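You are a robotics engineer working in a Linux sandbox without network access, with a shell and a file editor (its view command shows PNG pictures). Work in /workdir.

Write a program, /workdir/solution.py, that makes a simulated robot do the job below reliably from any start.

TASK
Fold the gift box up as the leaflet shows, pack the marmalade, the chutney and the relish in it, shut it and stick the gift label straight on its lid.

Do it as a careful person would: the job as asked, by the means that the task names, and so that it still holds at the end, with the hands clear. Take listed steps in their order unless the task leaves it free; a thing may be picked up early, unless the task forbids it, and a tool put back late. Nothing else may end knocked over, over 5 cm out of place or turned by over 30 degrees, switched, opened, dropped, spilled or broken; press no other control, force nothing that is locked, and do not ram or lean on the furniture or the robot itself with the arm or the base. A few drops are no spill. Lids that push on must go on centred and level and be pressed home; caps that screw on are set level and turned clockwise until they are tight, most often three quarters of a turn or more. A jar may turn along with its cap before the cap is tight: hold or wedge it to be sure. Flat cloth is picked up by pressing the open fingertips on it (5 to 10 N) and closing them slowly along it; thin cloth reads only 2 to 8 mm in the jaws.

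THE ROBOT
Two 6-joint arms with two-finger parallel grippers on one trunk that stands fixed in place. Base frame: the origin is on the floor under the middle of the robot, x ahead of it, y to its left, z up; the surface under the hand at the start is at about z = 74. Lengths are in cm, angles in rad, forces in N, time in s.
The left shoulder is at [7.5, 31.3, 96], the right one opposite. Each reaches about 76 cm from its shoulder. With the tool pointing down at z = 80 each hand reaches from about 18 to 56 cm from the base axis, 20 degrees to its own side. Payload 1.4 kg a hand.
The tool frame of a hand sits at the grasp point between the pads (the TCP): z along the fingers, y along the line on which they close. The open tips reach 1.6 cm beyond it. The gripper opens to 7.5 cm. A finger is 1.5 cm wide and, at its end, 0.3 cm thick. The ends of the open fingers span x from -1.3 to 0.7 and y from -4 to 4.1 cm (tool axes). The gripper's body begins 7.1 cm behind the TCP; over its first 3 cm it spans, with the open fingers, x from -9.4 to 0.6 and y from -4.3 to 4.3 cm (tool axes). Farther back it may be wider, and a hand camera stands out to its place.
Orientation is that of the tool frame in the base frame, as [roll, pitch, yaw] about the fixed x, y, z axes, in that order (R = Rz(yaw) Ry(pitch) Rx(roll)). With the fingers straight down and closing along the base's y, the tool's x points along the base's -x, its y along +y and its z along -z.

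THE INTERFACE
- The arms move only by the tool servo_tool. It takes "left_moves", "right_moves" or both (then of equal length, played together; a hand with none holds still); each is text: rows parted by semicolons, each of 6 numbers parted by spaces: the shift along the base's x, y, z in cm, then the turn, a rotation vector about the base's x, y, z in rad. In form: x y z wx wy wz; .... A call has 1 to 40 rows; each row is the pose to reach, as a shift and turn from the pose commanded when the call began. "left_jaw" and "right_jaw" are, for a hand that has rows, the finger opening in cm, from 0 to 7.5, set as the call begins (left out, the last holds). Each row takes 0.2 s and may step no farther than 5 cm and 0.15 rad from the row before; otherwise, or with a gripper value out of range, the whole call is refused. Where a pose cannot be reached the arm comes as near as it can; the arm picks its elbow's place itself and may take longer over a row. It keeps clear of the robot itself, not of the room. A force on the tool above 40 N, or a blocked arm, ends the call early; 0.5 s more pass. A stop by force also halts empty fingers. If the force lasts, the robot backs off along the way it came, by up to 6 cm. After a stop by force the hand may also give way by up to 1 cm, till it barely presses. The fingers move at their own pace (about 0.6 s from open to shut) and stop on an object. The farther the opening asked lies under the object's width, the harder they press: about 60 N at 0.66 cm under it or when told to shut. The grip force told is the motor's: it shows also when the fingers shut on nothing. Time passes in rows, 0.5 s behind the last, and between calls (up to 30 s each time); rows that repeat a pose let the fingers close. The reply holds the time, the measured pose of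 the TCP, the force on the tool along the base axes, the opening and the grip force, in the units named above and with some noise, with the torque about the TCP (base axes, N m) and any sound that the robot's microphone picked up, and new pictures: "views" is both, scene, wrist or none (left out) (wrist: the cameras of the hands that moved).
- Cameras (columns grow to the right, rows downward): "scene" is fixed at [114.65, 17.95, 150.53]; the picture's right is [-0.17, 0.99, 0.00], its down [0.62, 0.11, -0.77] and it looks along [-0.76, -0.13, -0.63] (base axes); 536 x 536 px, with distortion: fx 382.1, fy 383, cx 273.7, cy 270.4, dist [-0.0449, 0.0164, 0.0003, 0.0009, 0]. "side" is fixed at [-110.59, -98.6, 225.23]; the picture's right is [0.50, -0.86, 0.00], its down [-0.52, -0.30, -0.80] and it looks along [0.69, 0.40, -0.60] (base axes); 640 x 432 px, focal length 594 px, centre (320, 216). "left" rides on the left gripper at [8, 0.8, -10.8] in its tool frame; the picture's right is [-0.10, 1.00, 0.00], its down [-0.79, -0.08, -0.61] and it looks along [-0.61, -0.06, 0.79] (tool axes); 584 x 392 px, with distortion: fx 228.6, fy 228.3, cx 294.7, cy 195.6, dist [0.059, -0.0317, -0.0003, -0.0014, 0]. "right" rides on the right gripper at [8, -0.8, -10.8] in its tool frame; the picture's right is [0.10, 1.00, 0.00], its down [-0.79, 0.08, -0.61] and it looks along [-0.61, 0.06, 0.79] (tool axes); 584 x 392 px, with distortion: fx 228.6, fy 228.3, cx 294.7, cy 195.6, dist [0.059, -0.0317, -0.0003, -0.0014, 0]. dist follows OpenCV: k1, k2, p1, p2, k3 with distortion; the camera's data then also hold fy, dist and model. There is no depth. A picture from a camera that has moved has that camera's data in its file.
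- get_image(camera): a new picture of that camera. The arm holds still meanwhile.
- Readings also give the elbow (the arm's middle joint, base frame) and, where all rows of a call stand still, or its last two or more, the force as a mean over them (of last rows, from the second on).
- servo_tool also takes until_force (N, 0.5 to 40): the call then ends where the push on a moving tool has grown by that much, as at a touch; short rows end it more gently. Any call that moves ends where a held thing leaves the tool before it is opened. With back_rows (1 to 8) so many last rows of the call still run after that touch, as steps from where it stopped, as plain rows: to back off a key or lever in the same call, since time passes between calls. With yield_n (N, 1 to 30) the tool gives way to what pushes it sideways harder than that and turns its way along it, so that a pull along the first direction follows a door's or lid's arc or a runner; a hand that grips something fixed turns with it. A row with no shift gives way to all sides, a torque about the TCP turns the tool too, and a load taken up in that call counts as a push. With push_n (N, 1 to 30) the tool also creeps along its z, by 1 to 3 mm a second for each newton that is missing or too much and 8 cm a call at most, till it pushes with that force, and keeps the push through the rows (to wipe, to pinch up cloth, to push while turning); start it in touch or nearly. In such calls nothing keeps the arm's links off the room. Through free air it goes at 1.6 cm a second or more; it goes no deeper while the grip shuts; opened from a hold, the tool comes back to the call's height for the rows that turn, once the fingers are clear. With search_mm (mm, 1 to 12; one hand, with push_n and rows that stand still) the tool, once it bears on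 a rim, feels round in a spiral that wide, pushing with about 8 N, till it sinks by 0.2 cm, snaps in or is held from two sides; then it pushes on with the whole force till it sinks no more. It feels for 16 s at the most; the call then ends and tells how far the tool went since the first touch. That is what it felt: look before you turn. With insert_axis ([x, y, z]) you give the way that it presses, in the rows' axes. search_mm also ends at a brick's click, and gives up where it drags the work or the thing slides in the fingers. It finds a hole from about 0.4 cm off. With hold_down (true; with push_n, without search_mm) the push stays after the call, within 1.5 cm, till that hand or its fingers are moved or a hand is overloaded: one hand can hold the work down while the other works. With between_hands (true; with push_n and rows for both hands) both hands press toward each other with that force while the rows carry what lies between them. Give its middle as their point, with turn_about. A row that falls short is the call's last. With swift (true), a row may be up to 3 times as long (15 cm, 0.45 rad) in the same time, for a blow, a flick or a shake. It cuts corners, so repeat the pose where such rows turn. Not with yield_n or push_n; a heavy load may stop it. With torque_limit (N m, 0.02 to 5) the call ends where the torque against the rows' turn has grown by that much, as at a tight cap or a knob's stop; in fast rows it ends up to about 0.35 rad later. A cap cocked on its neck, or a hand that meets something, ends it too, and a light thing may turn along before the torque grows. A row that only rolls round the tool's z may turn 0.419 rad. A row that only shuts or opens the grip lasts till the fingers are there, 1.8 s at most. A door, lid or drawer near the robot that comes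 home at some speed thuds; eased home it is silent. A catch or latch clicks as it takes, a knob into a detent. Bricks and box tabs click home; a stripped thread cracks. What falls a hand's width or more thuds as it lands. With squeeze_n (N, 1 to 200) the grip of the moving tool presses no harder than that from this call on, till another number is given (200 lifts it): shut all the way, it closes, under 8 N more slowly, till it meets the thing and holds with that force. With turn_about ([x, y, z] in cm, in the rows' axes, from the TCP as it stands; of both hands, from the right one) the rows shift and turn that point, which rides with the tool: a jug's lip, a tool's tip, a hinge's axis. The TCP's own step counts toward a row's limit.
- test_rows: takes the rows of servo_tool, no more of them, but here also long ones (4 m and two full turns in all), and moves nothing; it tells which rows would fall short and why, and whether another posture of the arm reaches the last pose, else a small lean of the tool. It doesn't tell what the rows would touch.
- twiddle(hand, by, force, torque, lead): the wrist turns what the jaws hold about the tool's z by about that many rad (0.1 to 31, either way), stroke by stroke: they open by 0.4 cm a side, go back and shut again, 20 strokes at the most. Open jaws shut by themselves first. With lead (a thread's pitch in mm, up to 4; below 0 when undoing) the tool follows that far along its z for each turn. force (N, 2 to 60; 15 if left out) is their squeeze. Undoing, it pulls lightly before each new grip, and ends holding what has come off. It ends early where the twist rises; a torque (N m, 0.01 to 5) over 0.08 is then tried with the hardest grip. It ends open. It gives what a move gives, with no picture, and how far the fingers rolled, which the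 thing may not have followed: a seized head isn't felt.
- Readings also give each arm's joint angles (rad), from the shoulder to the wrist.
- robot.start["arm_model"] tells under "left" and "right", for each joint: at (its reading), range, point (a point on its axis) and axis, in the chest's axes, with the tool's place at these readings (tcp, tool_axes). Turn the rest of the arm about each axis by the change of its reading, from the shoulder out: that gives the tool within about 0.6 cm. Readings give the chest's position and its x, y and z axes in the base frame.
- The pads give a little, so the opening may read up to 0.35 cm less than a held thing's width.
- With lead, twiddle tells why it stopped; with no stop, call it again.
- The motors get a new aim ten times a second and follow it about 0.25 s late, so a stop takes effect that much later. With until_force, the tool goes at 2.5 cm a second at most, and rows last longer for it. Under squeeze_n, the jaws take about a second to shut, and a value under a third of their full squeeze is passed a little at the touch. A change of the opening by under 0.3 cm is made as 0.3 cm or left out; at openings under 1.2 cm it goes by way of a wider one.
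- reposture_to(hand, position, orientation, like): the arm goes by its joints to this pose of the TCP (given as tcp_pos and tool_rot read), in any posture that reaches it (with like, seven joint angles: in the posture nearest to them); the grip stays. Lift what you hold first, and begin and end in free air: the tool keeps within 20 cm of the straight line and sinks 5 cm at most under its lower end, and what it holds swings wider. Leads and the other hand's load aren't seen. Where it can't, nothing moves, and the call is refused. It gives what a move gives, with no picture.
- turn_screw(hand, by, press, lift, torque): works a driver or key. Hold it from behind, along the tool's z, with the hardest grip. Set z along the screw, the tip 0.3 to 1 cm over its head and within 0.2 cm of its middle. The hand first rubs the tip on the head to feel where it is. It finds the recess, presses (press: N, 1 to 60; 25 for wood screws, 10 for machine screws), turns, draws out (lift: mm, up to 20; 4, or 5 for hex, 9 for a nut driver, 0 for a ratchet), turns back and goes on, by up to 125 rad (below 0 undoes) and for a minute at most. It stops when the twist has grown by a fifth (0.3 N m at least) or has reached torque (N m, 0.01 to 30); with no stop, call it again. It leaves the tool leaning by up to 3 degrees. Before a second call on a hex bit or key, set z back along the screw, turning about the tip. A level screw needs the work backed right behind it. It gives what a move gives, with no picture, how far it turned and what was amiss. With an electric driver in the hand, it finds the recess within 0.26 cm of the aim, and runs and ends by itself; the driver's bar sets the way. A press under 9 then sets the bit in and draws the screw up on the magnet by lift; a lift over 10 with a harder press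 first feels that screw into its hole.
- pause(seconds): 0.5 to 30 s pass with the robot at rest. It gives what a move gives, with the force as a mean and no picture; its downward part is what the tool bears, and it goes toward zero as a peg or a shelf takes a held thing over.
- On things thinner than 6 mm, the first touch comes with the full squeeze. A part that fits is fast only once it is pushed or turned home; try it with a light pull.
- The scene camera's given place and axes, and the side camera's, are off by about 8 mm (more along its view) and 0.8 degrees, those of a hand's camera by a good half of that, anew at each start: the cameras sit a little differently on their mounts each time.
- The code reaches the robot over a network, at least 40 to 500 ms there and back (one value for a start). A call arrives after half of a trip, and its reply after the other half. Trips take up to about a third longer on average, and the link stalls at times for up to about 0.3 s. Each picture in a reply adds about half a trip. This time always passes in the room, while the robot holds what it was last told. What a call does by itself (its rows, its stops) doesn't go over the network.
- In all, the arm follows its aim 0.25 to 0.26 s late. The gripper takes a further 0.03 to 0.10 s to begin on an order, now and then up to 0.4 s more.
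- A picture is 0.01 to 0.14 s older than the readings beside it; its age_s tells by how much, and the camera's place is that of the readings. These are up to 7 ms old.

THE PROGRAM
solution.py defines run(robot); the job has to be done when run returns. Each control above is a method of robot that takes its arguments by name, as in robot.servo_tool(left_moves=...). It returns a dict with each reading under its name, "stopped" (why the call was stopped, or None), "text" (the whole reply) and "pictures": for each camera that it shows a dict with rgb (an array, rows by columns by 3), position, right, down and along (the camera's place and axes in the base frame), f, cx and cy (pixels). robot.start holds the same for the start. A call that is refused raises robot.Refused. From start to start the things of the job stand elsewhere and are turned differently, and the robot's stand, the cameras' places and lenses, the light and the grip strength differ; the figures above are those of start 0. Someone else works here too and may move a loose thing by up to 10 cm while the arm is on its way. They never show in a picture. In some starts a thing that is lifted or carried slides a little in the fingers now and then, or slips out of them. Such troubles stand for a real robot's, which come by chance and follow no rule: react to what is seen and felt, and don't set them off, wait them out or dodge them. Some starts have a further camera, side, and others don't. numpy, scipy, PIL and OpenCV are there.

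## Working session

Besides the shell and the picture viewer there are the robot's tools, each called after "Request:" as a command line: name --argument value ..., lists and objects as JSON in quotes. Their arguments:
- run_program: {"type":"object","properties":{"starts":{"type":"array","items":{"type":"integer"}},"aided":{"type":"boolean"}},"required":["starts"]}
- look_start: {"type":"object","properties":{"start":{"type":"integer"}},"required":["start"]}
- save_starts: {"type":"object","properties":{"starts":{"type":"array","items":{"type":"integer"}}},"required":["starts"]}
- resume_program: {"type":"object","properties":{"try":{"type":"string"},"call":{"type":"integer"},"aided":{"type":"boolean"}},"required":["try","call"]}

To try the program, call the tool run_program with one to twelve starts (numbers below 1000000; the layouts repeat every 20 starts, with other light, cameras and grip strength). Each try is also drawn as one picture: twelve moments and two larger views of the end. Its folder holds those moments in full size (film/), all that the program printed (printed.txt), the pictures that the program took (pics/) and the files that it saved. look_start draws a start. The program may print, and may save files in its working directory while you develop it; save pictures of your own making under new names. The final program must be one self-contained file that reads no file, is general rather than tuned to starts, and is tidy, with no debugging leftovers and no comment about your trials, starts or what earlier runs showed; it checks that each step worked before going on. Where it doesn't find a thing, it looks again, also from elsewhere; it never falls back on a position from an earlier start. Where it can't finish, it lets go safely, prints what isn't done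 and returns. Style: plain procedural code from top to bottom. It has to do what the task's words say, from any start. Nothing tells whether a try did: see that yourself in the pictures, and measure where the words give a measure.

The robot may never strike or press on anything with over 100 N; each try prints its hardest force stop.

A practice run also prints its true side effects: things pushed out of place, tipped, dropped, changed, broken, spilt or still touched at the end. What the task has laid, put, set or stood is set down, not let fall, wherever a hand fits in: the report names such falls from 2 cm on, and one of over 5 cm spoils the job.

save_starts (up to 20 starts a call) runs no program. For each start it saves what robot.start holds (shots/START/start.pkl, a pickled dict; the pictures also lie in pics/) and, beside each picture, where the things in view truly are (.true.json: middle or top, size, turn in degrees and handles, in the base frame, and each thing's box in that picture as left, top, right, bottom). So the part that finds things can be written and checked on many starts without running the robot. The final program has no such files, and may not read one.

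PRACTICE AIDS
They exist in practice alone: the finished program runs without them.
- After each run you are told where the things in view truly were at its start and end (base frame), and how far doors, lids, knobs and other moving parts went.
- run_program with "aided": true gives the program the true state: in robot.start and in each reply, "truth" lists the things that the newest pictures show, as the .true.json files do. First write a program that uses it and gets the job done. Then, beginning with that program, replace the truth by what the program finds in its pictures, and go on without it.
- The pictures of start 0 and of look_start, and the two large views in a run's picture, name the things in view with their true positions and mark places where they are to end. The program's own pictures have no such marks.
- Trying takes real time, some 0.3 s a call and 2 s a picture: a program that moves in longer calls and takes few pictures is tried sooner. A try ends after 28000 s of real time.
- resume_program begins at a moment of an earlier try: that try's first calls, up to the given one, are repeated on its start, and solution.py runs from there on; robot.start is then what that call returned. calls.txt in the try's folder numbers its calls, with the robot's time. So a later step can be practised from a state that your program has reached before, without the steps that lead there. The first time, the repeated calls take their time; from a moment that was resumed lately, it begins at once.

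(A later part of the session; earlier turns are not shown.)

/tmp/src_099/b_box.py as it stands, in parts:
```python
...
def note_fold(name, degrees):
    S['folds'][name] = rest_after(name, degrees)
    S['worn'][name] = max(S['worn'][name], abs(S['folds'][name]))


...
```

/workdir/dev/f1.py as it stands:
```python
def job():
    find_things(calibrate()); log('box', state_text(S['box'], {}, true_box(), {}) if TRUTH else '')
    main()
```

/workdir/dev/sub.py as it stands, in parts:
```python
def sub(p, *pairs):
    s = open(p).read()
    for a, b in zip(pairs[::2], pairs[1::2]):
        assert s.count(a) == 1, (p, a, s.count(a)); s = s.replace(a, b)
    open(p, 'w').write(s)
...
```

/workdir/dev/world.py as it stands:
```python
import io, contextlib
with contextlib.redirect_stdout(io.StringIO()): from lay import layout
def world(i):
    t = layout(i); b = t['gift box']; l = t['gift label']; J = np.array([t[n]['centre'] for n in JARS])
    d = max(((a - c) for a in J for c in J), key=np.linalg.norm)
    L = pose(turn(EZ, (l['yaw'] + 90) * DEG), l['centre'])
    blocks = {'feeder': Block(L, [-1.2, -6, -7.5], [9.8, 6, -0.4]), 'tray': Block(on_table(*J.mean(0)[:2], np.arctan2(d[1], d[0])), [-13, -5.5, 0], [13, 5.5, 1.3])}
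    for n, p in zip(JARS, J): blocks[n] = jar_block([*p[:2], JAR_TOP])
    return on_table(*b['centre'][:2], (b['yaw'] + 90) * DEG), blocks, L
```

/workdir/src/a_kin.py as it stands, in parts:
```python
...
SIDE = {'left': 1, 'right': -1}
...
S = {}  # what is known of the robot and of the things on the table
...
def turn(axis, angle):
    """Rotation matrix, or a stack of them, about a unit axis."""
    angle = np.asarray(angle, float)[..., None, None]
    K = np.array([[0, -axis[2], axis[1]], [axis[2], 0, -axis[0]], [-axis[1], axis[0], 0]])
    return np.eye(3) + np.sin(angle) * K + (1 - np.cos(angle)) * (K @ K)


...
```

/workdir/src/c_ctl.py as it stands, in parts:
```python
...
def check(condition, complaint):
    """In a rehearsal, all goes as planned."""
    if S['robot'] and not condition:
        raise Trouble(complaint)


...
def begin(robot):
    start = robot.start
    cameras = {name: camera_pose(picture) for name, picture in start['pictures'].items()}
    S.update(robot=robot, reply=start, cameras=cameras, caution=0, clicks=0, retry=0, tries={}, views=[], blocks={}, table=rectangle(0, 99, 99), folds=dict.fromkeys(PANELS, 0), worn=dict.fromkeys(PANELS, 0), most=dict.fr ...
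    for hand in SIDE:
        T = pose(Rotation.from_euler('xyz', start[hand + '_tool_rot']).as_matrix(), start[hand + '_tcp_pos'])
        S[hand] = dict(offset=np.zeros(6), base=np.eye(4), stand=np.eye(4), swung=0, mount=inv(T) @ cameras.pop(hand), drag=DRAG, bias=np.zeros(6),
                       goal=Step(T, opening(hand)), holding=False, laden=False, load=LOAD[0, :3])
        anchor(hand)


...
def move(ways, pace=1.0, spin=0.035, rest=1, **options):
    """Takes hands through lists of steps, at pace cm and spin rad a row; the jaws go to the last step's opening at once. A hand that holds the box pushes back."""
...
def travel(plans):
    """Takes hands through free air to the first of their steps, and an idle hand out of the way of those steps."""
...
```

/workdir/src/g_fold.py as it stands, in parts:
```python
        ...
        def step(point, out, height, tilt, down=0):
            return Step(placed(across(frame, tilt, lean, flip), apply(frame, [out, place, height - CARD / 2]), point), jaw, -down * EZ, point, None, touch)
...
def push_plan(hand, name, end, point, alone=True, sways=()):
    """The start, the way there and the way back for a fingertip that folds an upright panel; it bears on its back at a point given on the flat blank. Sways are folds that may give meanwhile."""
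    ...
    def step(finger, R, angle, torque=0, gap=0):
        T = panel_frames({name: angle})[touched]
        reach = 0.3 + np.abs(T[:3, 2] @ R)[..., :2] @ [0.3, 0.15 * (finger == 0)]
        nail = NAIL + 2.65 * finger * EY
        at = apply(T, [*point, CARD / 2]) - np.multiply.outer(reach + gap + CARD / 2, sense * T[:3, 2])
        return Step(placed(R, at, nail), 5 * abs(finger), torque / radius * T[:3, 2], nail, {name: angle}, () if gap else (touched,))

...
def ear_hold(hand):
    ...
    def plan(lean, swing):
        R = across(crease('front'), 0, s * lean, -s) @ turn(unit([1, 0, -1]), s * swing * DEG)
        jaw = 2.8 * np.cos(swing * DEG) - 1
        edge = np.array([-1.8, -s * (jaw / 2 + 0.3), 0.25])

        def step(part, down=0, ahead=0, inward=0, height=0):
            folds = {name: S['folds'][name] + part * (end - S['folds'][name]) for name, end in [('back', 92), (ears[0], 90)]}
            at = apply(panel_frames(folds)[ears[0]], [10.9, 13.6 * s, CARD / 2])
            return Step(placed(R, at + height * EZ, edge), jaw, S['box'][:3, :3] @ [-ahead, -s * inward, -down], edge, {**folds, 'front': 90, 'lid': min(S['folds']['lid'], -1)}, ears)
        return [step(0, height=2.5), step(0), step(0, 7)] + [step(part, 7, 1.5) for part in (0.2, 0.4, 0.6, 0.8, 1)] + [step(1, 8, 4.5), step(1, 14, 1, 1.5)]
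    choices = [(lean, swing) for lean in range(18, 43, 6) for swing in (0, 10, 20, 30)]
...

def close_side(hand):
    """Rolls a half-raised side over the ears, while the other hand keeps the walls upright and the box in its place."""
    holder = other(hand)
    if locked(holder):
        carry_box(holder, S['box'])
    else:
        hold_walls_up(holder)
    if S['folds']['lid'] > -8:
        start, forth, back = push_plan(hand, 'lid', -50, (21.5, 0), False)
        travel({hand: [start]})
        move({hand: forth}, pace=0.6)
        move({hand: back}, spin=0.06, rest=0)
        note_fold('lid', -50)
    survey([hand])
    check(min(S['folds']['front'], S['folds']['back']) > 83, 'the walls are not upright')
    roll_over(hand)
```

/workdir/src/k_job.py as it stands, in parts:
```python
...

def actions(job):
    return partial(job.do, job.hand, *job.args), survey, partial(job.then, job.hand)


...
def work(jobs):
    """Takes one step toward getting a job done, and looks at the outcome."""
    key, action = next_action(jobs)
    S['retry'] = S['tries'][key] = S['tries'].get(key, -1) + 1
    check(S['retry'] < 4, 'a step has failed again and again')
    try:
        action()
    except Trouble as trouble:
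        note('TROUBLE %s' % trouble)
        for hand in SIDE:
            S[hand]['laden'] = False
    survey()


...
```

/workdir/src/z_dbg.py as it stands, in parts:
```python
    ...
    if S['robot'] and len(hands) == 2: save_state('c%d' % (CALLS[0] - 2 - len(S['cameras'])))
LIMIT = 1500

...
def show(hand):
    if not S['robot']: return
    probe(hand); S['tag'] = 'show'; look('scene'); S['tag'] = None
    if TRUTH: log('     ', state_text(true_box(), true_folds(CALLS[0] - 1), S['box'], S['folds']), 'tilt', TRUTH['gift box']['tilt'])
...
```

```bash
cd /workdir && cat src/b_box.py
```

```text
# ---------------------------------------------------------------- the blank
# The box's frame: x from the front wall to the back wall, y to the left, z up from the table.

CARD = 0.28
Panel = namedtuple('Panel', 'parent hinge out corners')  # as it lies flat: a point of its crease, the way from there, its outline


def whole(half):
    return half + [(x, -y) for x, y in half[::-1] if y]


def cut_blank():
    panels = {'base': (None, (0, 0), EX, whole([(-5.65, 9.82), (5.65, 9.82)])),
              'front': ('base', (-5.65, 0), -EX, whole([(-12.1, 9.49), (-5.65, 9.49)])),
              'back': ('base', (5.65, 0), EX, whole([(5.65, 9.49), (12.13, 9.49)])),
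              'lid': ('back', (12.13, 0), EX, whole([(12.13, 8.72), (23.13, 8.72)])),
              'tuck': ('lid', (23.13, 0), EX, whole([(23.13, 8.25), (26.9, 8.25), (27.9, 7.98), (28.63, 7.25), (28.9, 6.25)]))}
    ear = [(6.1, 9.49), (6.1, 14.25), (6.5, 14.67), (10.27, 14.67), (11.78, 12.1), (11.9, 9.49)]
    wing = [(12.4, 8.72), (12.85, 10.45), (13.9, 11.93), (15.4, 13.15), (17.1, 14.25), (20.42, 14.25), (22.4, 8.72)]
    for side, s in SIDE.items():
        for name, parent, x, corners in [('front ear', 'front', -5.65, [(-x, y) for x, y in ear[::-1]]), ('back ear', 'back', 5.65, ear), ('wing', 'lid', 12.13, wing),
                                         ('outer', 'base', 0, [(-5.77, 9.82), (-5.77, 16.33), (5.77, 16.33), (5.77, 9.82)]),
                                         ('top', side + ' outer', 0, [(-5.39, 16.33), (-5.39, 17), (5.39, 17), (5.39, 16.33)]),
                                         ('inner', side + ' top', 0, [(-5.39, 17), (-5.09, 23.2), (5.09, 23.2), (5.39, 17)])]:
            panels[side + ' ' + name] = (parent, (x, s * corners[0][1]), s * EY, [(x, s * y) for x, y in corners[::s]])
    return {name: Panel(parent, np.r_[hinge, CARD / 2], out, np.array(corners)) for name, (parent, hinge, out, corners) in panels.items()}


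PANELS = cut_blank()


@lru_cache(4096)
def hinged(name, degrees):
    panel = PANELS[name]
    return placed(turn([panel.out[1], -panel.out[0], 0], degrees * DEG), panel.hinge, panel.hinge)


def panel_frames(changes=None):
    """For each panel, the pose that takes it from the flat blank to where it is; changes may give other folds (degrees) and another 'box' pose."""
    folds = {**S['folds'], 'box': S['box'], **(changes or {})}
    frames = {None: folds['box']}
    for name, panel in PANELS.items():
        frames[name] = frames[panel.parent] @ hinged(name, folds[name])
    del frames[None]
    return frames


def crease(name, changes=None):
    """Frame on a panel's crease: x along the unfolded panel, y along the crease, z to the side that it folds to."""
    panel = PANELS[name]
    return panel_frames(changes)[panel.parent] @ pose(np.array([panel.out, np.cross(EZ, panel.out), EZ]).T, panel.hinge)


def lying(least=0.97):
    """The panels that are about level."""
    return tuple(name for name, frame in panel_frames().items() if abs(frame[2, 2]) > least)


def folded(degrees):
    return turn(-EY, np.asarray(degrees) * DEG)


def edge_normals(corners):
    along = unit(np.roll(corners, -1, 0) - corners)
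    return np.c_[-along[:, 1], along[:, 0]]


def outside(corners, points):
    """About how far points lie outside a convex, clockwise outline."""
    normals = edge_normals(corners)
    beyond = normals @ np.reshape(points[..., :2], (-1, 2)).T - (corners * normals).sum(1)[:, None]
    return beyond.max(0).reshape(points.shape[:-1])


def panel_length(name):
    return ((PANELS[name].corners - PANELS[name].hinge[:2]) @ PANELS[name].out[:2]).max()


def roll(side):
    """How far a side's inner wall is turned against its outer wall."""
    return S['folds'][side + ' top'] + S['folds'][side + ' inner']


def locked(side):
    return roll(side) > 165 and S['folds'][side + ' outer'] > 80


def rest_after(name, degrees):
    """Where a panel springs back to from an angle."""
    return max(S['folds'][name], 0.58 * (degrees - 14)) if degrees >= 0 else min(S['folds'][name], 0.58 * (degrees + 14))


def resistance(name, degrees, farthest=None):
    """The torque, in N cm, with which a crease resists being held at an angle, also on the way back from a farther one; it softens as it takes a set."""
    panel, rest = PANELS[name], rest_after(name, farthest or degrees)
    return np.ptp(panel.corners @ panel.out[1::-1]) * (np.interp(max(abs(rest), S['worn'][name]), [0, 27], [0.073, 0.0125]) * (degrees - rest) + 0.08 * np.sign(degrees - (farthest or rest)))


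def note_fold(name, degrees):
    S['folds'][name] = rest_after(name, degrees)
    S['worn'][name] = max(S['worn'][name], abs(S['folds'][name]))


# ---------------------------------------------------------------- room to move

def balls(xs, ys, zs, radius, margin):
    return [(x, y, z, radius, margin) for x in xs for y in ys for z in zs]


FINGER = np.array(balls([-.3, .3], [.15], [1.35], .3, .2) + balls([-1.1, -.4, .2], [.2], [.5], .4, .25) + balls([-2, -1, .1], [.35], [-.6], .5, .3)
                  + balls([-3.1, -1.6, -.1], [.5], [-1.9], .7, .4) + balls([-4.4, -2.4, -.4], [.85], [-3.3], 1, .5)
                  + balls([-6.6, -4.6, -2.6, -.7], [1.25], [-4.9], 1.3, .6) + balls([-8.2, -5.7, -3.2, -.9], [1.4], [-6.4], 1.6, .7))
PALM = np.array(balls([-8, -5.6, -3.2, -.9], [-2.9, 0, 2.9], [-7.4], 1.7, .7) + balls([-4.4], [0], [-10.5, -13.5, -16.6], 3.3, .9)
                + balls([0, 2, 4, 6], [0], [-12.4], 1.2, .9) + balls([8.6], [0], [-11.8], 2.1, .9))
WRIST = np.array([(3.7, 0, 1, 3.6, 1.2), (3.2, 0, 6.5, 3.8, 1.2), (7.4, 0, 6.5, 4.1, 1.2)])
FOREARM = np.array([(0, 0, 0, 6.5, 1.2), (4.5, 0, 5, 5.2, 1.2), (24.5, 0, 6, 4.5, 1.2)] + balls([8, 12, 16, 20], [0], [6], 3.8, 1.2))
LOAD = np.array([(-4.4, 0, -12, 3.1, 1)])  # while the hand is empty, this ball lies within it
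RADII, MARGINS = np.concatenate([FINGER, FINGER, PALM, LOAD, WRIST, FOREARM])[:, 3:].T
ON_FINGER = np.arange(len(RADII)) < 2 * len(FINGER)
ON_CAMERA = 2 * len(FINGER) + len(PALM) - 1
BULKY = (RADII > 0.9) | (RADII < 0.35)
Block = namedtuple('Block', 'pose low high')
TRUNK = [Block(np.eye(4), [-8, -43, 80], [17, 43, 86]), Block(np.eye(4), [-5, -5, 80], [5, 5, 200])]

# A tool pose, the jaws' opening, the push and the tool's point that gives it, the folds that differ there and the panels that the fingers may touch.
Step = namedtuple('Step', 'pose jaw force point folds touch', defaults=(0, ZERO, TIP, None, ()))


def other(hand):
    return 'left' if hand == 'right' else 'right'


def body(hand, q, jaw):
    """Middles of the balls that cover the arm from its elbow on."""
    frames = links(hand, q)
    finger = FINGER[:, :3] + np.multiply.outer(jaw, EY / 2)[..., None, :]
    parts = [(6, finger), (6, finger * [1, -1, 1]), (6, PALM[:, :3]), (6, [S[hand]['load']]), (3, WRIST[:, :3]), (2, FOREARM[:, :3])]
    return np.concatenate([apply(frames[k], points) for k, points in parts], -2)


def block_distance(block, points):
    points = np.moveaxis(apply(inv(block.pose), points), -1, 0)
    beyond = np.array([np.maximum(low - part, part - high) for part, low, high in zip(points, block.low, block.high)])
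    return np.sqrt((np.maximum(beyond, 0) ** 2).sum(0)) + np.minimum(beyond.max(0), 0)


def panel_distance(name, frame, points):
    points = apply(inv(frame), points)
    return np.hypot(np.maximum(outside(PANELS[name].corners, points), 0), points[..., 2] - CARD / 2) - CARD / 2


def arms_gap(middles, others):
    these = middles[..., BULKY, :]
    gaps = (cdist(others[BULKY], these.reshape(-1, 3)) - RADII[BULKY, None]).min(0)
    return (gaps.reshape(these.shape[:-1]) - RADII[BULKY]).min(-1)


def bodies(hand, step):
    """The arm's balls as they truly are and as they are commanded, and the least margin to a joint's limit."""
    q, margin = ik(hand, step.pose)
    middles = body(hand, q, step.jaw)
    q = q - S[hand]['offset'] + (give(hand, q, step.force, step.point) if np.any(step.force) else 0)
    aimed = apply(inv(S[hand]['base']), body(hand, q, step.jaw))
    return middles, aimed, np.minimum(margin, np.minimum(q - Q_LOW, Q_HIGH - q).min(-1))


def arms_slack(these, those):
    return np.minimum(arms_gap(these[0], those[0]) - 1.5, arms_gap(these[1], those[1]) - 2.5)


def card_slack(middles, frames, touch):
    gaps = [panel_distance(name, frame, middles) + (name in touch) * ON_FINGER * 9 for name, frame in frames.items()]
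    return (np.min(gaps, 0) - RADII - MARGINS).min(-1)


def slack(hand, step, alone=False):
    """Room to spare, in cm, for a step or a stack of like steps; below 0 the arm is too near to something or to a limit."""
    middles, aimed, margin = bodies(hand, step)
    gaps = np.min([middles[..., 2] - TABLE + 0.6 * ON_FINGER] + [block_distance(block, middles) - S['caution'] for block in S['blocks'].values()], 0)
    own = np.linalg.norm(aimed[..., ON_CAMERA, None, :] - aimed[..., -len(FOREARM):, :], axis=-1) - RADII[ON_CAMERA] - FOREARM[:, 3]
    borne = 1 - outside(S['table'], step.pose[..., :3, 3]) + 999 * (np.asarray(step.force)[..., 2] > -5)
    return np.min([(gaps - RADII - MARGINS).min(-1), borne, card_slack(middles, panel_frames(step.folds), step.touch), 20 * margin - 1 - S['caution'], own.min(-1) - 0.5]
                  + [(block_distance(block, points) - RADII).min(-1) - 0.8 - S['caution'] for block in TRUNK for points in (middles, aimed)]
                  + ([] if alone else [arms_slack((middles, aimed), S[other(hand)]['body'])]), 0)


def slack_of_reachable(hand, step, wanted=True, alone=False):
    spare = np.full(len(step.pose), -9.0)
    able = wanted & (ik(hand, step.pose)[1] > 0.04)
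    if able.any():
        parts = [np.asarray(part)[able] if np.ndim(part) > plain else part for part, plain in zip(step, (2, 0, 1, 1))]
        spare[able] = slack(hand, Step(*parts, *step[4:]), alone)
    return spare


def tightness(spare):
    return np.exp(-2 * np.maximum(spare, -8))


def rate(hand, plans):
    """The room that each of several plans with like steps has at each step, the other arm left aside."""
    spare = [np.zeros(len(plans))]
    for steps in zip(*plans):
        stack = Step(*(np.array(part) for part in list(zip(*steps))[:4]), *steps[0][4:])
        spare.append(slack_of_reachable(hand, stack, spare[-1] > -2, True))
    return np.array(spare[1:])


def joint_distance(a, b):
    return np.linalg.norm((a - b) * [40, 40, 35, 25, 20, 10], axis=-1)


def joint_line(a, b, spacing):
    return np.linspace(a, b, int(joint_distance(a, b) / spacing) + 2)[1:]


def find_way(hand, start, goal, jaw):
    """Joint angles to pass through on a free way: two random trees are grown till they meet, and the corners are cut."""
    def spare(q):
        return slack(hand, Step(fk(hand, q), jaw))
    ends = [(q, spare(q) - 0.15) for q in (start, goal)]

    def free(a, b):
        q = joint_line(a, b, 1.0)
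        return (spare(q) >= np.min([np.minimum(room + 0.06 * joint_distance(q, end), 1.0) for end, room in ends], 0)).all()
    if free(start, goal):
        return [goal]
    chance = np.random.default_rng(0)
    trees = [[[start]], [[goal]]]
    for count in range(3000):
        tree, far_tree = trees[count % 2], trees[1 - count % 2]
        branch = tree[chance.integers(len(tree))]
        size = chance.choice([2, 5, 10])
        T = fk(hand, branch[-1])
        q, margin = ik(hand, pose(rotvec(chance.normal(0, 0.03 * size, 3)) @ T[:3, :3], T[:3, 3] + size * (chance.normal(0, 0.7, 3) + 0.6 * EZ)))
        if margin < 0.1 or not free(branch[-1], q):
            continue
        tree.append(branch + [q])
        for far in sorted(far_tree, key=lambda far: joint_distance(far[-1], q))[:3]:
            if free(q, far[-1]):
                way = (tree[-1] + far[::-1])[::-1 if count % 2 else 1]
                short, at = [], 0
                while at < len(way) - 1:
                    at = next(k for k in range(len(way) - 1, at, -1) if k == at + 1 or free(way[at], way[k]))
                    short.append(way[at])
                return short
    raise Trouble('the %s hand finds no free way' % hand)
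```

```bash
cd /workdir && cat > /tmp/e.py <<'EOF'
exec(open('dev/sub.py').read())
sub('src/k_job.py', """def actions(job):
    return partial(""", """def actions(job):
    S['retry'] = S['tries'][job[:3]]
    return partial(""",
"""    S['retry'] = S['tries'][key] = S['tries'].get(key, -1) + 1
    check(S['retry'] < 4, 'a step has failed again and again')""", """    S['tries'][key] += 1
    check(S['tries'][key] < 8, 'a step has failed again and again')""")
sub('src/c_ctl.py', "tries={}", "tries=Counter()")
sub('src/z_dbg.py', "tries={}", "tries=Counter()", "LIMIT = 1500", "LIMIT = 1700")
sub('src/g_fold.py', """        start, forth, back = push_plan(hand, 'lid', -50, (21.5, 0), False)
        travel({hand: [start]})
        move({hand: forth}, pace=0.6)
        move({hand: back}, spin=0.06, rest=0)
        note_fold('lid', -50)
""", """        bend_lid_back(hand)
""", '''def close_side(hand):''', '''def bend_lid_back(hand, places=(6, 3, 0)):
    """Pushes the lid out of the way, as near to the hand that holds the box as there is room, so that the box doesn't turn."""
    try:
        start, forth, back = push_plan(hand, 'lid', -50, (21.5, -places[0] * SIDE[hand]), False)
    except Trouble:
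        if not places[1:]:
            raise
        return bend_lid_back(hand, places[1:])
    travel({hand: [start]})
    move({hand: forth}, pace=0.6); show(hand)
    move({hand: back}, spin=0.06, rest=0)
    note_fold('lid', -50)


def close_side(hand):''', "step(1, 14, 1, 1.5)]", "step(1, 17, 1, 1.5)]")
EOF
python3 /tmp/e.py; head -20 src/a_kin.py; cat mk dev/f1.py; cat src/f_track.py
```

```text
"""Folds the gift box, packs the three jars, shuts the lid and sticks the label on it."""
import re
from collections import namedtuple
from contextlib import suppress
from copy import deepcopy
from functools import lru_cache, partial
from itertools import combinations, groupby

import cv2
import numpy as np
from scipy.optimize import least_squares
from scipy.spatial.distance import cdist
from scipy.spatial.transform import Rotation

DEG = np.pi / 180
TABLE = 74.0
SIDE = {'left': 1, 'right': -1}
EX, EY, EZ = np.eye(3)
ZERO = np.zeros(3)
S = {}  # what is known of the robot and of the things on the table
#!/bin/bash
# ./mk dev/fX.py : from-scratch build
cd /workdir; (cat src/[a-y]_*.py src/z_dbg.py dev/h.py $1; echo "def run(robot): scratch(robot, job)") > solution.py; python3 -c "import solution"
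def job():
    find_things(calibrate()); log('box', state_text(S['box'], {}, true_box(), {}) if TRUTH else '')
    main()
# ---------------------------------------------------------------- following the card
# A state of the card: x, y, the base's turn and each further panel's fold, in degrees.

NAMES = list(PANELS)
STATE = ['x', 'y'] + NAMES


def card_marks():
    """Points on the cut edges and points within the panels: the panel's number, the place and the way out of the panel."""
    edges, faces = [], []
    for k, (name, panel) in enumerate(PANELS.items()):
        points, normals = edge_samples(panel.corners, 0.9, 1, 0.4)
        kin = [PANELS[near].corners for near in PANELS if near == panel.parent or PANELS[near].parent == name]
        cut = np.min([outside(corners, points + 0.2 * normals) for corners in kin], 0) > 0
        edges += [(k, *point, CARD / 2, *normal, 0) for point, normal in zip(points[cut], normals[cut])]
        faces += [(k, *point, CARD / 2, 0, 0, 0) for depth in (0.7, 2.5) for point in (points - depth * normals)[cut][::2] if outside(panel.corners, point) < -0.6]
    return np.array(edges), np.array(faces)


EDGE_MARKS, FACE_MARKS = card_marks()


def card_cues(view):
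    """For each pixel, how much it is card, and how plain an edge of the card is there, as a tensor over the edge's direction."""
    rgb, red = hues(view)
    card = likeness(view, 'card')
    shades = np.dstack([np.clip(red, 0.2, 0.6) / 0.02, np.log(rgb[..., 0] + 25) / 0.05])
    dx, dy = (cv2.Sobel(shades, -1, 1 - k, k) / 8 for k in (0, 1))
    tensor = np.dstack([(dx * dx).sum(2), 2 * (dx * dy).sum(2), (dy * dy).sum(2)])
    tensor *= ((cv2.dilate(card, np.ones((5, 5))) > 0) / (tensor[..., 0] + tensor[..., 2] + 2))[..., None]
    return np.dstack([card, tensor - [0.2, 0, 0.2]]).astype(np.float32) * view.clear[..., None]


def state_frames(states):
    frames = {'base': pose(turn(EZ, states[:, 2] * DEG), states[:, :3] * [1, 1, 0] + TABLE * EZ)}
    for name, angles in zip(NAMES[1:], states.T[3:]):
        panel = PANELS[name]
        frames[name] = frames[panel.parent] @ placed(turn([panel.out[1], -panel.out[0], 0], angles * DEG), panel.hinge, panel.hinge)
    return np.stack(list(frames.values()), 1)


def place_marks(frames, marks, eye):
    """Where the marks lie on the faces that are turned to an eye, the ways out of the panels and the faces' normals."""
    own = frames[:, marks[:, 0].astype(int), :3]
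    points, out = (np.einsum('kpij,pj->kpi', own[..., :3], part) for part in (marks[:, 1:4], marks[:, 4:]))
    facing = own[..., 2] * np.sign(((eye - points - own[..., 3]) * own[..., 2]).sum(2, keepdims=True))
    return points + own[..., 3] + facing * CARD / 2, out, facing


def across_edges(view, points, out, facing):
    """The marks' pixels, and the ways in the picture that lead straight out over their edges."""
    pixels = project(view, points)
    along = project(view, points + 0.1 * np.cross(facing, out)) - pixels
    return pixels, along[..., ::-1] * [-1, 1] / np.sqrt((along ** 2).sum(-1, keepdims=True) + 0.003)


def unhidden(frames, points, eye):
    """Which points no panel hides from an eye."""
    seen = np.ones(points.shape[:2], bool)
    for panel, back in zip(PANELS.values(), np.linalg.inv(frames).swapaxes(0, 1)):
        far, near = apply(back, points), apply(back, eye[None])
        above, eye_above = far[..., 2:] - CARD / 2, near[..., 2:] - CARD / 2
        behind = (above * np.sign(eye_above) < -0.1)[..., 0]
        seen[behind] &= outside(panel.corners, (far + (near - far) * above / (above - eye_above + 1e-9))[behind]) > 0.1
    return seen


def agreement(sights, states, panels=NAMES, edges=True, alike=False):
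    """How well each of the states puts some panels where the pictures show card and edges of card."""
    frames, numbers = state_frames(states), [NAMES.index(name) for name in panels]
    on_edges, on_faces = (marks[np.isin(marks[:, 0], numbers)] for marks in (EDGE_MARKS, FACE_MARKS))
    total, own = np.zeros(len(states)), slice(1 if alike else None)
    for view, cues in sights:
        eye = view.pose[:3, 3]
        points = place_marks(frames, on_faces, eye)[0]
        pixels = project(view, points)
        total += (0.5 * np.minimum(sample(cues, pixels)[..., 0], not edges) * in_picture(view, pixels) + np.minimum(points[..., 2] - TABLE - 0.2, 0)).sum(1)
        if edges:
            marks = place_marks(frames, on_edges, eye)
            pixels, ways = across_edges(view, *marks)
            plain = (sample(cues, pixels)[..., 1:] * ways[..., [0, 0, 1]] * ways[..., [0, 1, 1]]).sum(2)
            total += (plain * in_picture(view, pixels) * unhidden(frames[own], marks[0][own], eye)).sum(1)
    return total


def varied(state, names, changes):
    states = np.tile(state, (len(changes) + 1, 1))
    states[1:, [STATE.index(name) for name in names]] += changes
    return states


def seek_pose(sights, state, sizes, reach=1, **options):
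    for size in sizes:
        states = varied(state, STATE[:3], size * np.mgrid[(slice(-reach, reach + 1),) * 3].reshape(3, -1).T * [1, 1, 2.5])
        state = states[agreement(sights, states, alike=True, **options).argmax()]
    return state


def seek_folds(sights, state, expected):
    for name in filter(lambda name: 'top' not in name, NAMES[1:]):
        flaps = [flap for flap in NAMES if PANELS[flap].parent == name and not PANELS[flap].out @ PANELS[name].out]
        creases, angles = [name], np.arange(-60, 181 if 'inner' in name else 140, 20 / panel_length(name))[:, None]
        if 'inner' in name:
            creases, angles = [name, PANELS[name].parent], angles * [1, 0] + np.interp(angles, [45, 180], [0, 90]) * [-1, 1]
        states = varied(state, creases, angles - [state[STATE.index(crease)] for crease in creases])
        doubt = np.log1p(((states - expected)[:, 3:] / 10) ** 2).sum(1)
        state = states[np.argmax(agreement(sights, states, [name] + flaps) - 0.5 * doubt)]
    return state


def edge_offsets(view, pixels, ways, reach):
    """How far out from each pixel the card's red ends, and how plainly, up to 1."""
    steps = np.arange(-2 * reach, 2 * reach + 0.1, 0.5)
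    red = np.clip(sample(hues(view)[1], pixels[:, None] + steps[:, None] * ways[:, None]), 0.1, 0.55)
    middles = steps[1:-1]
    falls = np.maximum(red[:, :-2] - red[:, 2:], 0)
    peaks = middles[(falls * np.exp(-0.5 * (middles / reach) ** 2)).argmax(1)]
    falls = (falls * (np.abs(middles - peaks[:, None]) < 1.2)) ** 2 + 1e-9
    return falls @ middles / falls.sum(1), np.clip(np.sqrt(falls.max(1)) / 0.04 - 1, 0, 1) * in_picture(view, pixels) * sample(view.clear, pixels[None])[0]


def refine_card(views, state, guess, reaches=(3, 2.5, 2, 1.5, 1.5)):
    """Fits a state and the cameras' poses closely to the card's edges; gives it, the share of the edges in sight that were found, and those poses."""
    first, count, tweaks = np.where(np.abs(guess - state) < 15, guess, state), len(state), np.zeros((len(views), 6))
    doubts = np.ravel([[0.12] * 3 + [0.25 * DEG] * 3 if view.name in SIDE else [0.12] * 3 + [0.03 * DEG] * 3 for view in views])
    for reach in reaches:
        frames, rows, misses, shares = state_frames(varied(state, STATE, 0.02 * np.eye(count))), [], [], []
        for k, view in enumerate(views):
            view = view._replace(pose=nudge(view.pose, tweaks[k]))
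            marks = place_marks(frames, EDGE_MARKS, view.pose[:3, 3])
            pixels, ways = across_edges(view, *marks)
            slopes = np.zeros((count + tweaks.size, len(EDGE_MARKS), 2))
            slopes[:count] = (pixels[1:] - pixels[0]) / 0.02
            slopes[count + 6 * k:][:6] = [(project(view._replace(pose=nudge(view.pose, step)), marks[0][0]) - pixels[0]) / 1e-4 for step in 1e-4 * np.eye(6)]
            seen = unhidden(frames[:1], marks[0][:1], view.pose[:3, 3])[0] & (np.ptp(marks[2], axis=0).max(1) < 0.5)
            offsets, plain = edge_offsets(view, pixels[0], ways[0], reach)
            weights = seen * plain / (1 + (3 * offsets / reach) ** 2)
            rows.append(((slopes * ways[0]).sum(2) * np.sqrt(weights)).T)
            misses.append(offsets * np.sqrt(weights))
            shares.append([weights.sum(), (seen * in_picture(view, pixels[0]) * sample(view.clear, pixels[:1])[0]).sum() + 1])
        flat = (np.abs(state) < 3) & (np.arange(count) > 2) & ((reach < 2) | (np.abs(guess) < 3))
        spreads = np.r_[np.where(flat, 0.5, 15), doubts]
        wanted = np.r_[first * ~flat - state, -tweaks.ravel()]
        change = np.linalg.lstsq(np.concatenate(rows + [np.diag(1 / spreads)]), np.concatenate(misses + [wanted / spreads]), rcond=None)[0]
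        state, tweaks = state + change[:count], tweaks + change[count:].reshape(-1, 6)
    return state, np.divide(*np.sum(shares, 0)), [nudge(view.pose, tweak) for view, tweak in zip(views, tweaks)]


def fit_card(views, guesses):
    """The state of the card that the views show, sought from each guess in turn till one fits well, and how well it fits."""
    cues = list(map(card_cues, views))
    rough, coarse = ([(view, cv2.GaussianBlur(cue, (0, 0), blur)) for view, cue in zip(views, cues)] for blur in (4, 1.6))
    found = []
    for moved in (0.6, 3, 0):
        for guess in guesses:
            state = seek_pose(rough, seek_pose(rough, guess, [3], 4, edges=False), [1.5, 1.5, 0.7], edges=False) if moved > 1 else guess
            state = seek_folds(coarse, seek_pose(coarse, state, [0.6] * bool(moved), 2), guess)
            found.append(refine_card(views, seek_folds(coarse, seek_pose(coarse, state, [0.5, 0.25]), guess), guess)[:2])
            if found[-1][1] > 0.55:
                return found[-1]
    return max(found, key=lambda one: one[1])


def card_state():
    return np.array([*S['box'][:2, 3], heading(S['box']) / DEG] + [S['folds'][name] for name in NAMES[1:]], float)


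def note_box(T):
    """The jars in the box go along with it."""
    for name in filter(packed, JARS):
        S['blocks'][name] = jar_block(apply(T @ inv(S['box']), S['blocks'][name].pose[:3, 3]))
    S['box'] = T


def track(views):
    """Takes the box's pose and its folds from the views, if they show it well."""
    state, fit = fit_card(views, [card_state(), S['seen']])
    tracked(state, fit)
    if fit > 0.3:
        note_box(on_table(*state[:3] * [1, 1, DEG]))
        S['folds'].update(zip(NAMES[1:], state[3:]))
        for side in filter(locked, SIDE):
            S['folds'].update({name: 90 for name in NAMES if name.startswith(side) and 'wing' not in name})
        S.update(seen=card_state(), views=views, most={name: max(S['most'][name], S['folds'][name]) for name in NAMES})
    return fit > 0.3


def survey(hands=tuple(SIDE)):
    """Looks how the box stands and how far each crease is folded, from other places too if need be."""
    for hand in hands:
        let_go(hand)
    if not S['robot']:
        return travel({hand: [parked(hand)] for hand in hands})
    rims = place_marks(state_frames(card_state()[None]), EDGE_MARKS[::4], ZERO)[0][0]
    for x, y, z in [(-6, 19, 30), (4, 14, 34), (-10, 26, 36)]:
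        steps, goals = {}, {hand: S[hand]['goal'] for hand in hands}
        for hand in hands:
            steps[hand] = viewpoint(hand, rims, S['box'][:3, 3] + [x, y * SIDE[hand], z])
            set_goal(hand, steps[hand])
        for hand in hands:
            set_goal(hand, goals[hand])
        travel({hand: [steps[hand]] for hand in hands})
        for hand in hands:
            anchor(hand)
        if track([look(name) for name in [*hands, *S['cameras']]]):
            return
    raise Trouble('the box is not to be made out')


def box_unmoved(hands):
    """Tells from a glance whether the box is where it is thought to be; if so, the hands make up for the little that they are off until they travel again."""
    if not S['robot']:
        return True
    views = [look(name) for name in [*hands, *S['cameras']][:3]]
    state, fit, cameras = refine_card(views, card_state(), card_state(), (6, 4, 3, 2, 1.5))
    errors = [S['box'] @ inv(on_table(*state[:3] * [1, 1, DEG])) @ camera @ inv(view.pose) for view, camera in zip(views, cameras)]
    slips = {hand: (error @ where(hand) - where(hand))[:3, 3] * [1, 1, 0] for hand, error in zip(hands, errors)}
    log('glance %.2f' % fit, *[slip[:2] for slip in slips.values()])
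    if fit < 0.22 or np.abs(list(slips.values())).max() > 1:
        return False
    for hand in hands:
        S[hand]['base'] = shift(0.85 * slips[hand]) @ S[hand]['base']
    return True


def approach(plans):
    travel(plans)
    check(box_unmoved(plans), 'the box has been moved')
```

```bash
cd /workdir && sed -i 's/from collections import namedtuple/from collections import Counter, namedtuple/' src/a_kin.py && ./mk dev/f1.py && grep -n "tries" dev/dry.py dev/h.py; (OMP_NUM_THREADS=1 timeout 280 python3 dev/dry.py 9 0 2>&1 | tail -4 | cut -c1-400) & (OMP_NUM_THREADS=1 timeout 280 python3 dev/dry.py 5 13 2>&1 | tail -4 | cut -c1-400); wait
```

```text
5 OK 37s p.l;p.r;p.l;sweep_o.r;p.l;raise_b.l;e.l;e.r;e.r; [40 0 0] n0;e.l;raise_s.l;close_s.l;raise_s.r;close_s.r;j.l;j.l;j.l;shut_li.l;press_l.l; [40 0 16] n1;_label r
13 OK 34s p.l;p.r;p.l;sweep_o.l;p.r;raise_b.r;e.l;e.r;e.r;e.l;raise_s.l;close_s.l; [40 6 0] n0;raise_s.r;close_s.r;j.l;j.l; [38 3 0] n0;j.l;shut_li.l;press_l.l; [40 0 16] n1;_label r
9 OK 39s p.l;p.r;p.l;sweep_o.l;p.l; [34 0 16] n0;raise_b.l;e.l;e.r;e.r; [ 36 -9 -16] n2;e.l;raise_s.l;close_s.l; [40 6 0] n0;raise_s.r;close_s.r;j.l;j.l;j.l;shut_li.l;press_l.l;_label l
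0 OK 35s p.l;p.r;p.l;raise_b.l; [40 -3 8] n0;p.l;sweep_o.l;e.l;e.r;e.r; [38 -9 0] n2;e.l;raise_s.l;close_s.l;raise_s.r;close_s.r;j.l;j.l;j.l;shut_li.l;press_l.l;_label r
```

Request:
run_program --starts '[9,0,1,5,6,7,8,10,11,12,13,15]' --aided true

```text
start 9: the program ran to its end; ended at 645 s after 368 calls; force stops 0; side effects: none; picture: runs/102_start9/film.png
truly, at the start (base frame, cm): gift box middle [35.3, 2.1, 74.1], turned -79.0 degrees; marmalade middle [43.5, 27.5, 76.7], turned 24.0 degrees; gift box inside top [35.7, 2.2, 74.3], turned -79.0 degrees; chutney middle [39.0, 34.4, 76.7], turned 33.0 degrees; relish middle [34.5, 41.2, 76.7], turned 42.0 degrees; gift label middle [41.8, -32.0, 81.5], turned -110.0 degrees; gift box front wall middle [26.6, 0.3, 74.1], turned to 0.0 degrees (shut 90.0, open 0.0); gift box right front ear middle [29.1, -11.4, 74.1], turned to -0.0 degrees (shut 90.0, open 0.0); gift box right outer wall middle [37.9, -10.8, 74.1], turned to -0.0 degrees (shut 90.0, open 0.0); gift box left front ear middle [24.3, 12.1, 74.1], turned to -0.0 degrees (shut 90.0, open 0.0); gift box right wall top middle [38.6, -14.3, 74.1], turned to 0.0 degrees (shut 90.0, open 0.0); gift box left inner wall middle [31.3, 21.9, 74.1], turned to 0.0 degrees (shut 90.0, open 0.0); gift box left outer wall middle [32.7, 14.9, 74.1], turned to -0.0 degrees (shut 90.0, open 0.0); gift box back wall middle [44.0, 3.8, 74.1], turned to -0.0 degrees (shut 90.0, open 0.0); gift box left wall top middle [32.0, 18.4, 74.1], turned to 0.0 degrees (shut 90.0, open 0.0); gift box right inner wall middle [39.3, -17.7, 74.1], turned to 0.0 degrees (shut 90.0, open 0.0)
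truly, at the end (base frame, cm): gift box middle [31.6, -0.1, 79.0], turned -67.0 degrees; marmalade middle [43.5, 27.5, 76.7], turned 24.0 degrees; gift box inside top [31.9, 0.1, 78.7], turned -67.0 degrees; chutney middle [39.0, 34.4, 76.7], turned 33.0 degrees; relish middle [34.5, 41.2, 76.7], turned 42.0 degrees; gift label middle [41.8, -32.0, 81.5], turned -110.0 degrees; gift box right front ear middle [36.1, -11.0, 85.4], turned to 23.0 degrees (shut 90.0, open 0.0); gift box front wall middle [30.8, -0.4, 86.1], turned to 74.2 degrees (shut 90.0, open 0.0); gift box right outer wall middle [36.8, -12.1, 79.0], turned to 0.0 degrees (shut 90.0, open 0.0); gift box left front ear middle [28.5, 9.3, 84.4], turned to 81.0 degrees (shut 90.0, open 0.0); gift box right wall top middle [38.2, -15.4, 79.0], turned to 0.3 degrees (shut 90.0, open 0.0); gift box right inner wall middle [40.2, -18.3, 79.4], turned to 13.1 degrees (shut 90.0, open 0.0); gift box left inner wall middle [24.2, 18.6, 79.4], turned to 12.7 degrees (shut 90.0, open 0.0); gift box left wall top middle [25.0, 15.2, 79.0], turned to 0.4 degrees (shut 90.0, open 0.0); gift box left outer wall middle [26.4, 11.9, 79.0], turned to 0.0 degrees (shut 90.0, open 0.0); gift box right back ear middle [42.0, -8.6, 74.2], turned to -0.0 degrees (shut 90.0, open 0.0)
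truly, parts that move: gift box front wall turns from 90 (shut) to 0 (open) degrees: 0 at the start, 0 to 138.1 on the way, 74.2 at the end; gift box right front ear turns from 90 (shut) to 0 (open) degrees: -0 at the start, -6.2 to 25.2 on the way, 23 at the end; gift box right outer wall turns from 90 (shut) to 0 (open) degrees: -0 at the start, -0.1 to 0.4 on the way, 0 at the end; gift box left front ear turns from 90 (shut) to 0 (open) degrees: -0 at the start, -6.2 to 153.7 on the way, 81 at the end; gift box right wall top turns from 90 (shut) to 0 (open) degrees: 0 at the start, 0 to 4.1 on the way, 0.3 at the end; gift box left inner wall turns from 90 (shut) to 0 (open) degrees: 0 at the start, 0 to 37.1 on the way, 12.7 at the end; gift box left outer wall turns from 90 (shut) to 0 (open) degrees: -0 at the start, -0.1 to 1.4 on the way, 0 at the end; gift box back wall turns from 90 (shut) to 0 (open) degrees: -0 at the start, -0.1 to 81.4 on the way, 57.1 at the end
cal 0.96 n=12
GAVE UP a step has failed again and again ['pinch_up l tuck', 'pinch_up l tuck']
real 1364 cpu 86 jobs 18

start 0: the program ran to its end; ended at 1011 s after 584 calls; force stops 0; side effects: none; picture: runs/102_start0/film.png
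truly, at the start (base frame, cm): gift box middle [30.9, -8.1, 74.1], turned -78.0 degrees; marmalade middle [43.5, 37.0, 76.7], turned -167.0 degrees; gift box inside top [31.3, -8.0, 74.3], turned -78.0 degrees; chutney middle [46.7, 29.4, 76.7], turned -158.0 degrees; relish middle [49.8, 21.9, 76.7], turned -149.0 degrees; gift label middle [39.3, -45.5, 81.5], turned -129.0 degrees; gift box front wall middle [22.3, -10.0, 74.1], turned to 0.0 degrees (shut 90.0, open 0.0); gift box right front ear middle [25.0, -21.7, 74.1], turned to -0.0 degrees (shut 90.0, open 0.0); gift box left front ear middle [19.8, 1.8, 74.1], turned to -0.0 degrees (shut 90.0, open 0.0); gift box right outer wall middle [33.8, -20.9, 74.1], turned to -0.0 degrees (shut 90.0, open 0.0); gift box left outer wall middle [28.1, 4.7, 74.1], turned to -0.0 degrees (shut 90.0, open 0.0); gift box back wall middle [39.7, -6.1, 74.1], turned to -0.0 degrees (shut 90.0, open 0.0); gift box right wall top middle [34.5, -24.4, 74.1], turned to 0.0 degrees (shut 90.0, open 0.0); gift box left wall top middle [27.4, 8.2, 74.1], turned to 0.0 degrees (shut 90.0, open 0.0); gift box right back ear middle [42.1, -17.9, 74.1], turned to 0.0 degrees (shut 90.0, open 0.0); gift box left back ear middle [36.9, 5.5, 74.1], turned to 0.0 degrees (shut 90.0, open 0.0)
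truly, at the end (base frame, cm): gift box middle [40.2, -6.5, 74.1], turned -85.0 degrees; marmalade middle [43.5, 37.0, 76.7], turned -167.0 degrees; gift box inside top [40.6, -6.4, 74.3], turned -85.0 degrees; chutney middle [46.7, 29.4, 76.7], turned -158.0 degrees; relish middle [49.8, 21.9, 76.7], turned -149.0 degrees; gift label middle [39.3, -45.5, 81.5], turned -129.0 degrees; gift box left lid wing middle [47.9, 5.3, 85.6], turned to -0.2 degrees (shut 90.0, open 0.0); gift box left wall top middle [39.4, 3.0, 80.7], turned to 77.3 degrees (shut 90.0, open 0.0); gift box tuck flap middle [52.5, -5.4, 93.2], turned to -5.0 degrees (shut 90.0, open 0.0); gift box right lid wing middle [49.9, -16.8, 85.6], turned to 0.1 degrees (shut 90.0, open 0.0); gift box lid middle [48.9, -5.7, 85.6], turned to -17.0 degrees (shut 90.0, open 0.0); gift box left back ear middle [42.9, 3.3, 77.6], turned to 89.5 degrees (shut 90.0, open 0.0); gift box right inner wall middle [41.7, -23.2, 81.8], turned to 15.4 degrees (shut 90.0, open 0.0); gift box left outer wall middle [39.4, 3.3, 77.4], turned to 89.6 degrees (shut 90.0, open 0.0); gift box left inner wall middle [39.4, 2.6, 77.6], turned to 101.9 degrees (shut 90.0, open 0.0); gift box left front ear middle [35.9, 2.7, 77.6], turned to 89.5 degrees (shut 90.0, open 0.0)
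truly, parts that move: gift box front wall turns from 90 (shut) to 0 (open) degrees: 0 at the start, 0 to 137.2 on the way, 82.9 at the end; gift box right front ear turns from 90 (shut) to 0 (open) degrees: -0 at the start, -4.3 to 160.5 on the way, 85.4 at the end; gift box left front ear turns from 90 (shut) to 0 (open) degrees: -0 at the start, -4.3 to 158.9 on the way, 89.5 at the end; gift box right outer wall turns from 90 (shut) to 0 (open) degrees: -0 at the start, -0.1 to 78.1 on the way, 43.4 at the end; gift box left outer wall turns from 90 (shut) to 0 (open) degrees: -0 at the start, -0.4 to 90.4 on the way, 89.6 at the end; gift box back wall turns from 90 (shut) to 0 (open) degrees: -0 at the start, -0.1 to 87.5 on the way, 82.9 at the end; gift box right wall top turns from 90 (shut) to 0 (open) degrees: 0 at the start, -0.5 to 11.2 on the way, 1.4 at the end; gift box left wall top turns from 90 (shut) to 0 (open) degrees: 0 at the start, -5.2 to 99.1 on the way, 77.3 at the end
cal 0.93 n=12
GAVE UP there is no room on the table to go on ['close_side r ', 'TROUBLE the walls are not upright']
real 2109 cpu 121 jobs 31

start 1: the program ran to its end; ended at 586 s after 281 calls; force stops 0; side effects: none; picture: runs/102_start1/film.png
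truly, at the start (base frame, cm): gift box middle [32.5, -15.8, 74.1], turned -75.0 degrees; marmalade middle [46.8, 33.6, 76.7], turned 122.0 degrees; gift box inside top [32.9, -15.7, 74.3], turned -75.0 degrees; chutney middle [40.6, 28.2, 76.7], turned 131.0 degrees; relish middle [34.5, 22.8, 76.7], turned 140.0 degrees; gift label middle [42.4, -45.7, 81.5], turned -121.0 degrees; gift box left inner wall middle [27.4, 3.8, 74.1], turned to 0.0 degrees (shut 90.0, open 0.0); gift box left wall top middle [28.3, 0.4, 74.1], turned to 0.0 degrees (shut 90.0, open 0.0); gift box left outer wall middle [29.2, -3.1, 74.1], turned to -0.0 degrees (shut 90.0, open 0.0); gift box left back ear middle [38.0, -1.9, 74.1], turned to 0.0 degrees (shut 90.0, open 0.0); gift box left front ear middle [21.0, -6.4, 74.1], turned to -0.0 degrees (shut 90.0, open 0.0); jar tray middle [40.6, 28.2, 74.6], turned 131.0 degrees; gift box front wall middle [24.0, -18.0, 74.1], turned to 0.0 degrees (shut 90.0, open 0.0); gift box left lid wing middle [46.8, -0.6, 74.1], turned to 0.0 degrees (shut 90.0, open 0.0); gift box back wall middle [41.2, -13.5, 74.1], turned to -0.0 degrees (shut 90.0, open 0.0); gift box right front ear middle [27.1, -29.6, 74.1], turned to -0.0 degrees (shut 90.0, open 0.0)
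truly, at the end (base frame, cm): gift box middle [49.2, -8.4, 77.1], turned -118.0 degrees; marmalade middle [46.8, 33.6, 76.7], turned 122.0 degrees; gift box inside top [49.6, -8.6, 77.0], turned -118.0 degrees; chutney middle [40.6, 28.2, 76.7], turned 131.0 degrees; relish middle [34.5, 22.8, 76.7], turned 140.0 degrees; gift label middle [42.4, -45.7, 81.5], turned -121.0 degrees; gift box right front ear middle [40.9, -17.4, 82.7], turned to 21.7 degrees (shut 90.0, open 0.0); gift box right inner wall middle [40.0, -26.3, 77.7], turned to 13.1 degrees (shut 90.0, open 0.0); gift box right wall top middle [41.3, -23.1, 77.1], turned to 0.2 degrees (shut 90.0, open 0.0); gift box left front ear middle [52.3, 0.7, 82.2], turned to 89.3 degrees (shut 90.0, open 0.0); gift box right outer wall middle [43.0, -20.0, 77.1], turned to 0.0 degrees (shut 90.0, open 0.0); gift box front wall middle [45.7, -6.6, 83.0], turned to 76.5 degrees (shut 90.0, open 0.0); gift box right lid wing middle [56.6, -25.1, 81.4], turned to 0.1 degrees (shut 90.0, open 0.0); gift box right back ear middle [50.1, -22.6, 75.9], turned to -1.3 degrees (shut 90.0, open 0.0); gift box left outer wall middle [55.4, 3.1, 77.1], turned to 0.0 degrees (shut 90.0, open 0.0); gift box left wall top middle [57.1, 6.2, 77.1], turned to 0.1 degrees (shut 90.0, open 0.0)
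truly, parts that move: gift box left inner wall turns from 90 (shut) to 0 (open) degrees: 0 at the start, 0 to 35.4 on the way, 11.4 at the end; gift box left wall top turns from 90 (shut) to 0 (open) degrees: 0 at the start, -0.4 to 5.7 on the way, 0.1 at the end; gift box left outer wall turns from 90 (shut) to 0 (open) degrees: -0 at the start, -0.1 to 0.8 on the way, 0 at the end; gift box left back ear turns from 90 (shut) to 0 (open) degrees: 0 at the start, -1.3 to 0.2 on the way, -1.3 at the end; gift box left front ear turns from 90 (shut) to 0 (open) degrees: -0 at the start, -5.4 to 158.3 on the way, 89.3 at the end; gift box front wall turns from 90 (shut) to 0 (open) degrees: 0 at the start, 0 to 137.7 on the way, 76.5 at the end; gift box left lid wing turns from 90 (shut) to 0 (open) degrees: 0 at the start, 0 to 0 on the way, 0 at the end; gift box back wall turns from 90 (shut) to 0 (open) degrees: -0 at the start, -0 to 70.3 on the way, 64 at the end
cal 1.14 n=12
GAVE UP the box is not to be made out ['fold_ear l lfe', 'fold_ear r rfe']
real 1150 cpu 68 jobs 12

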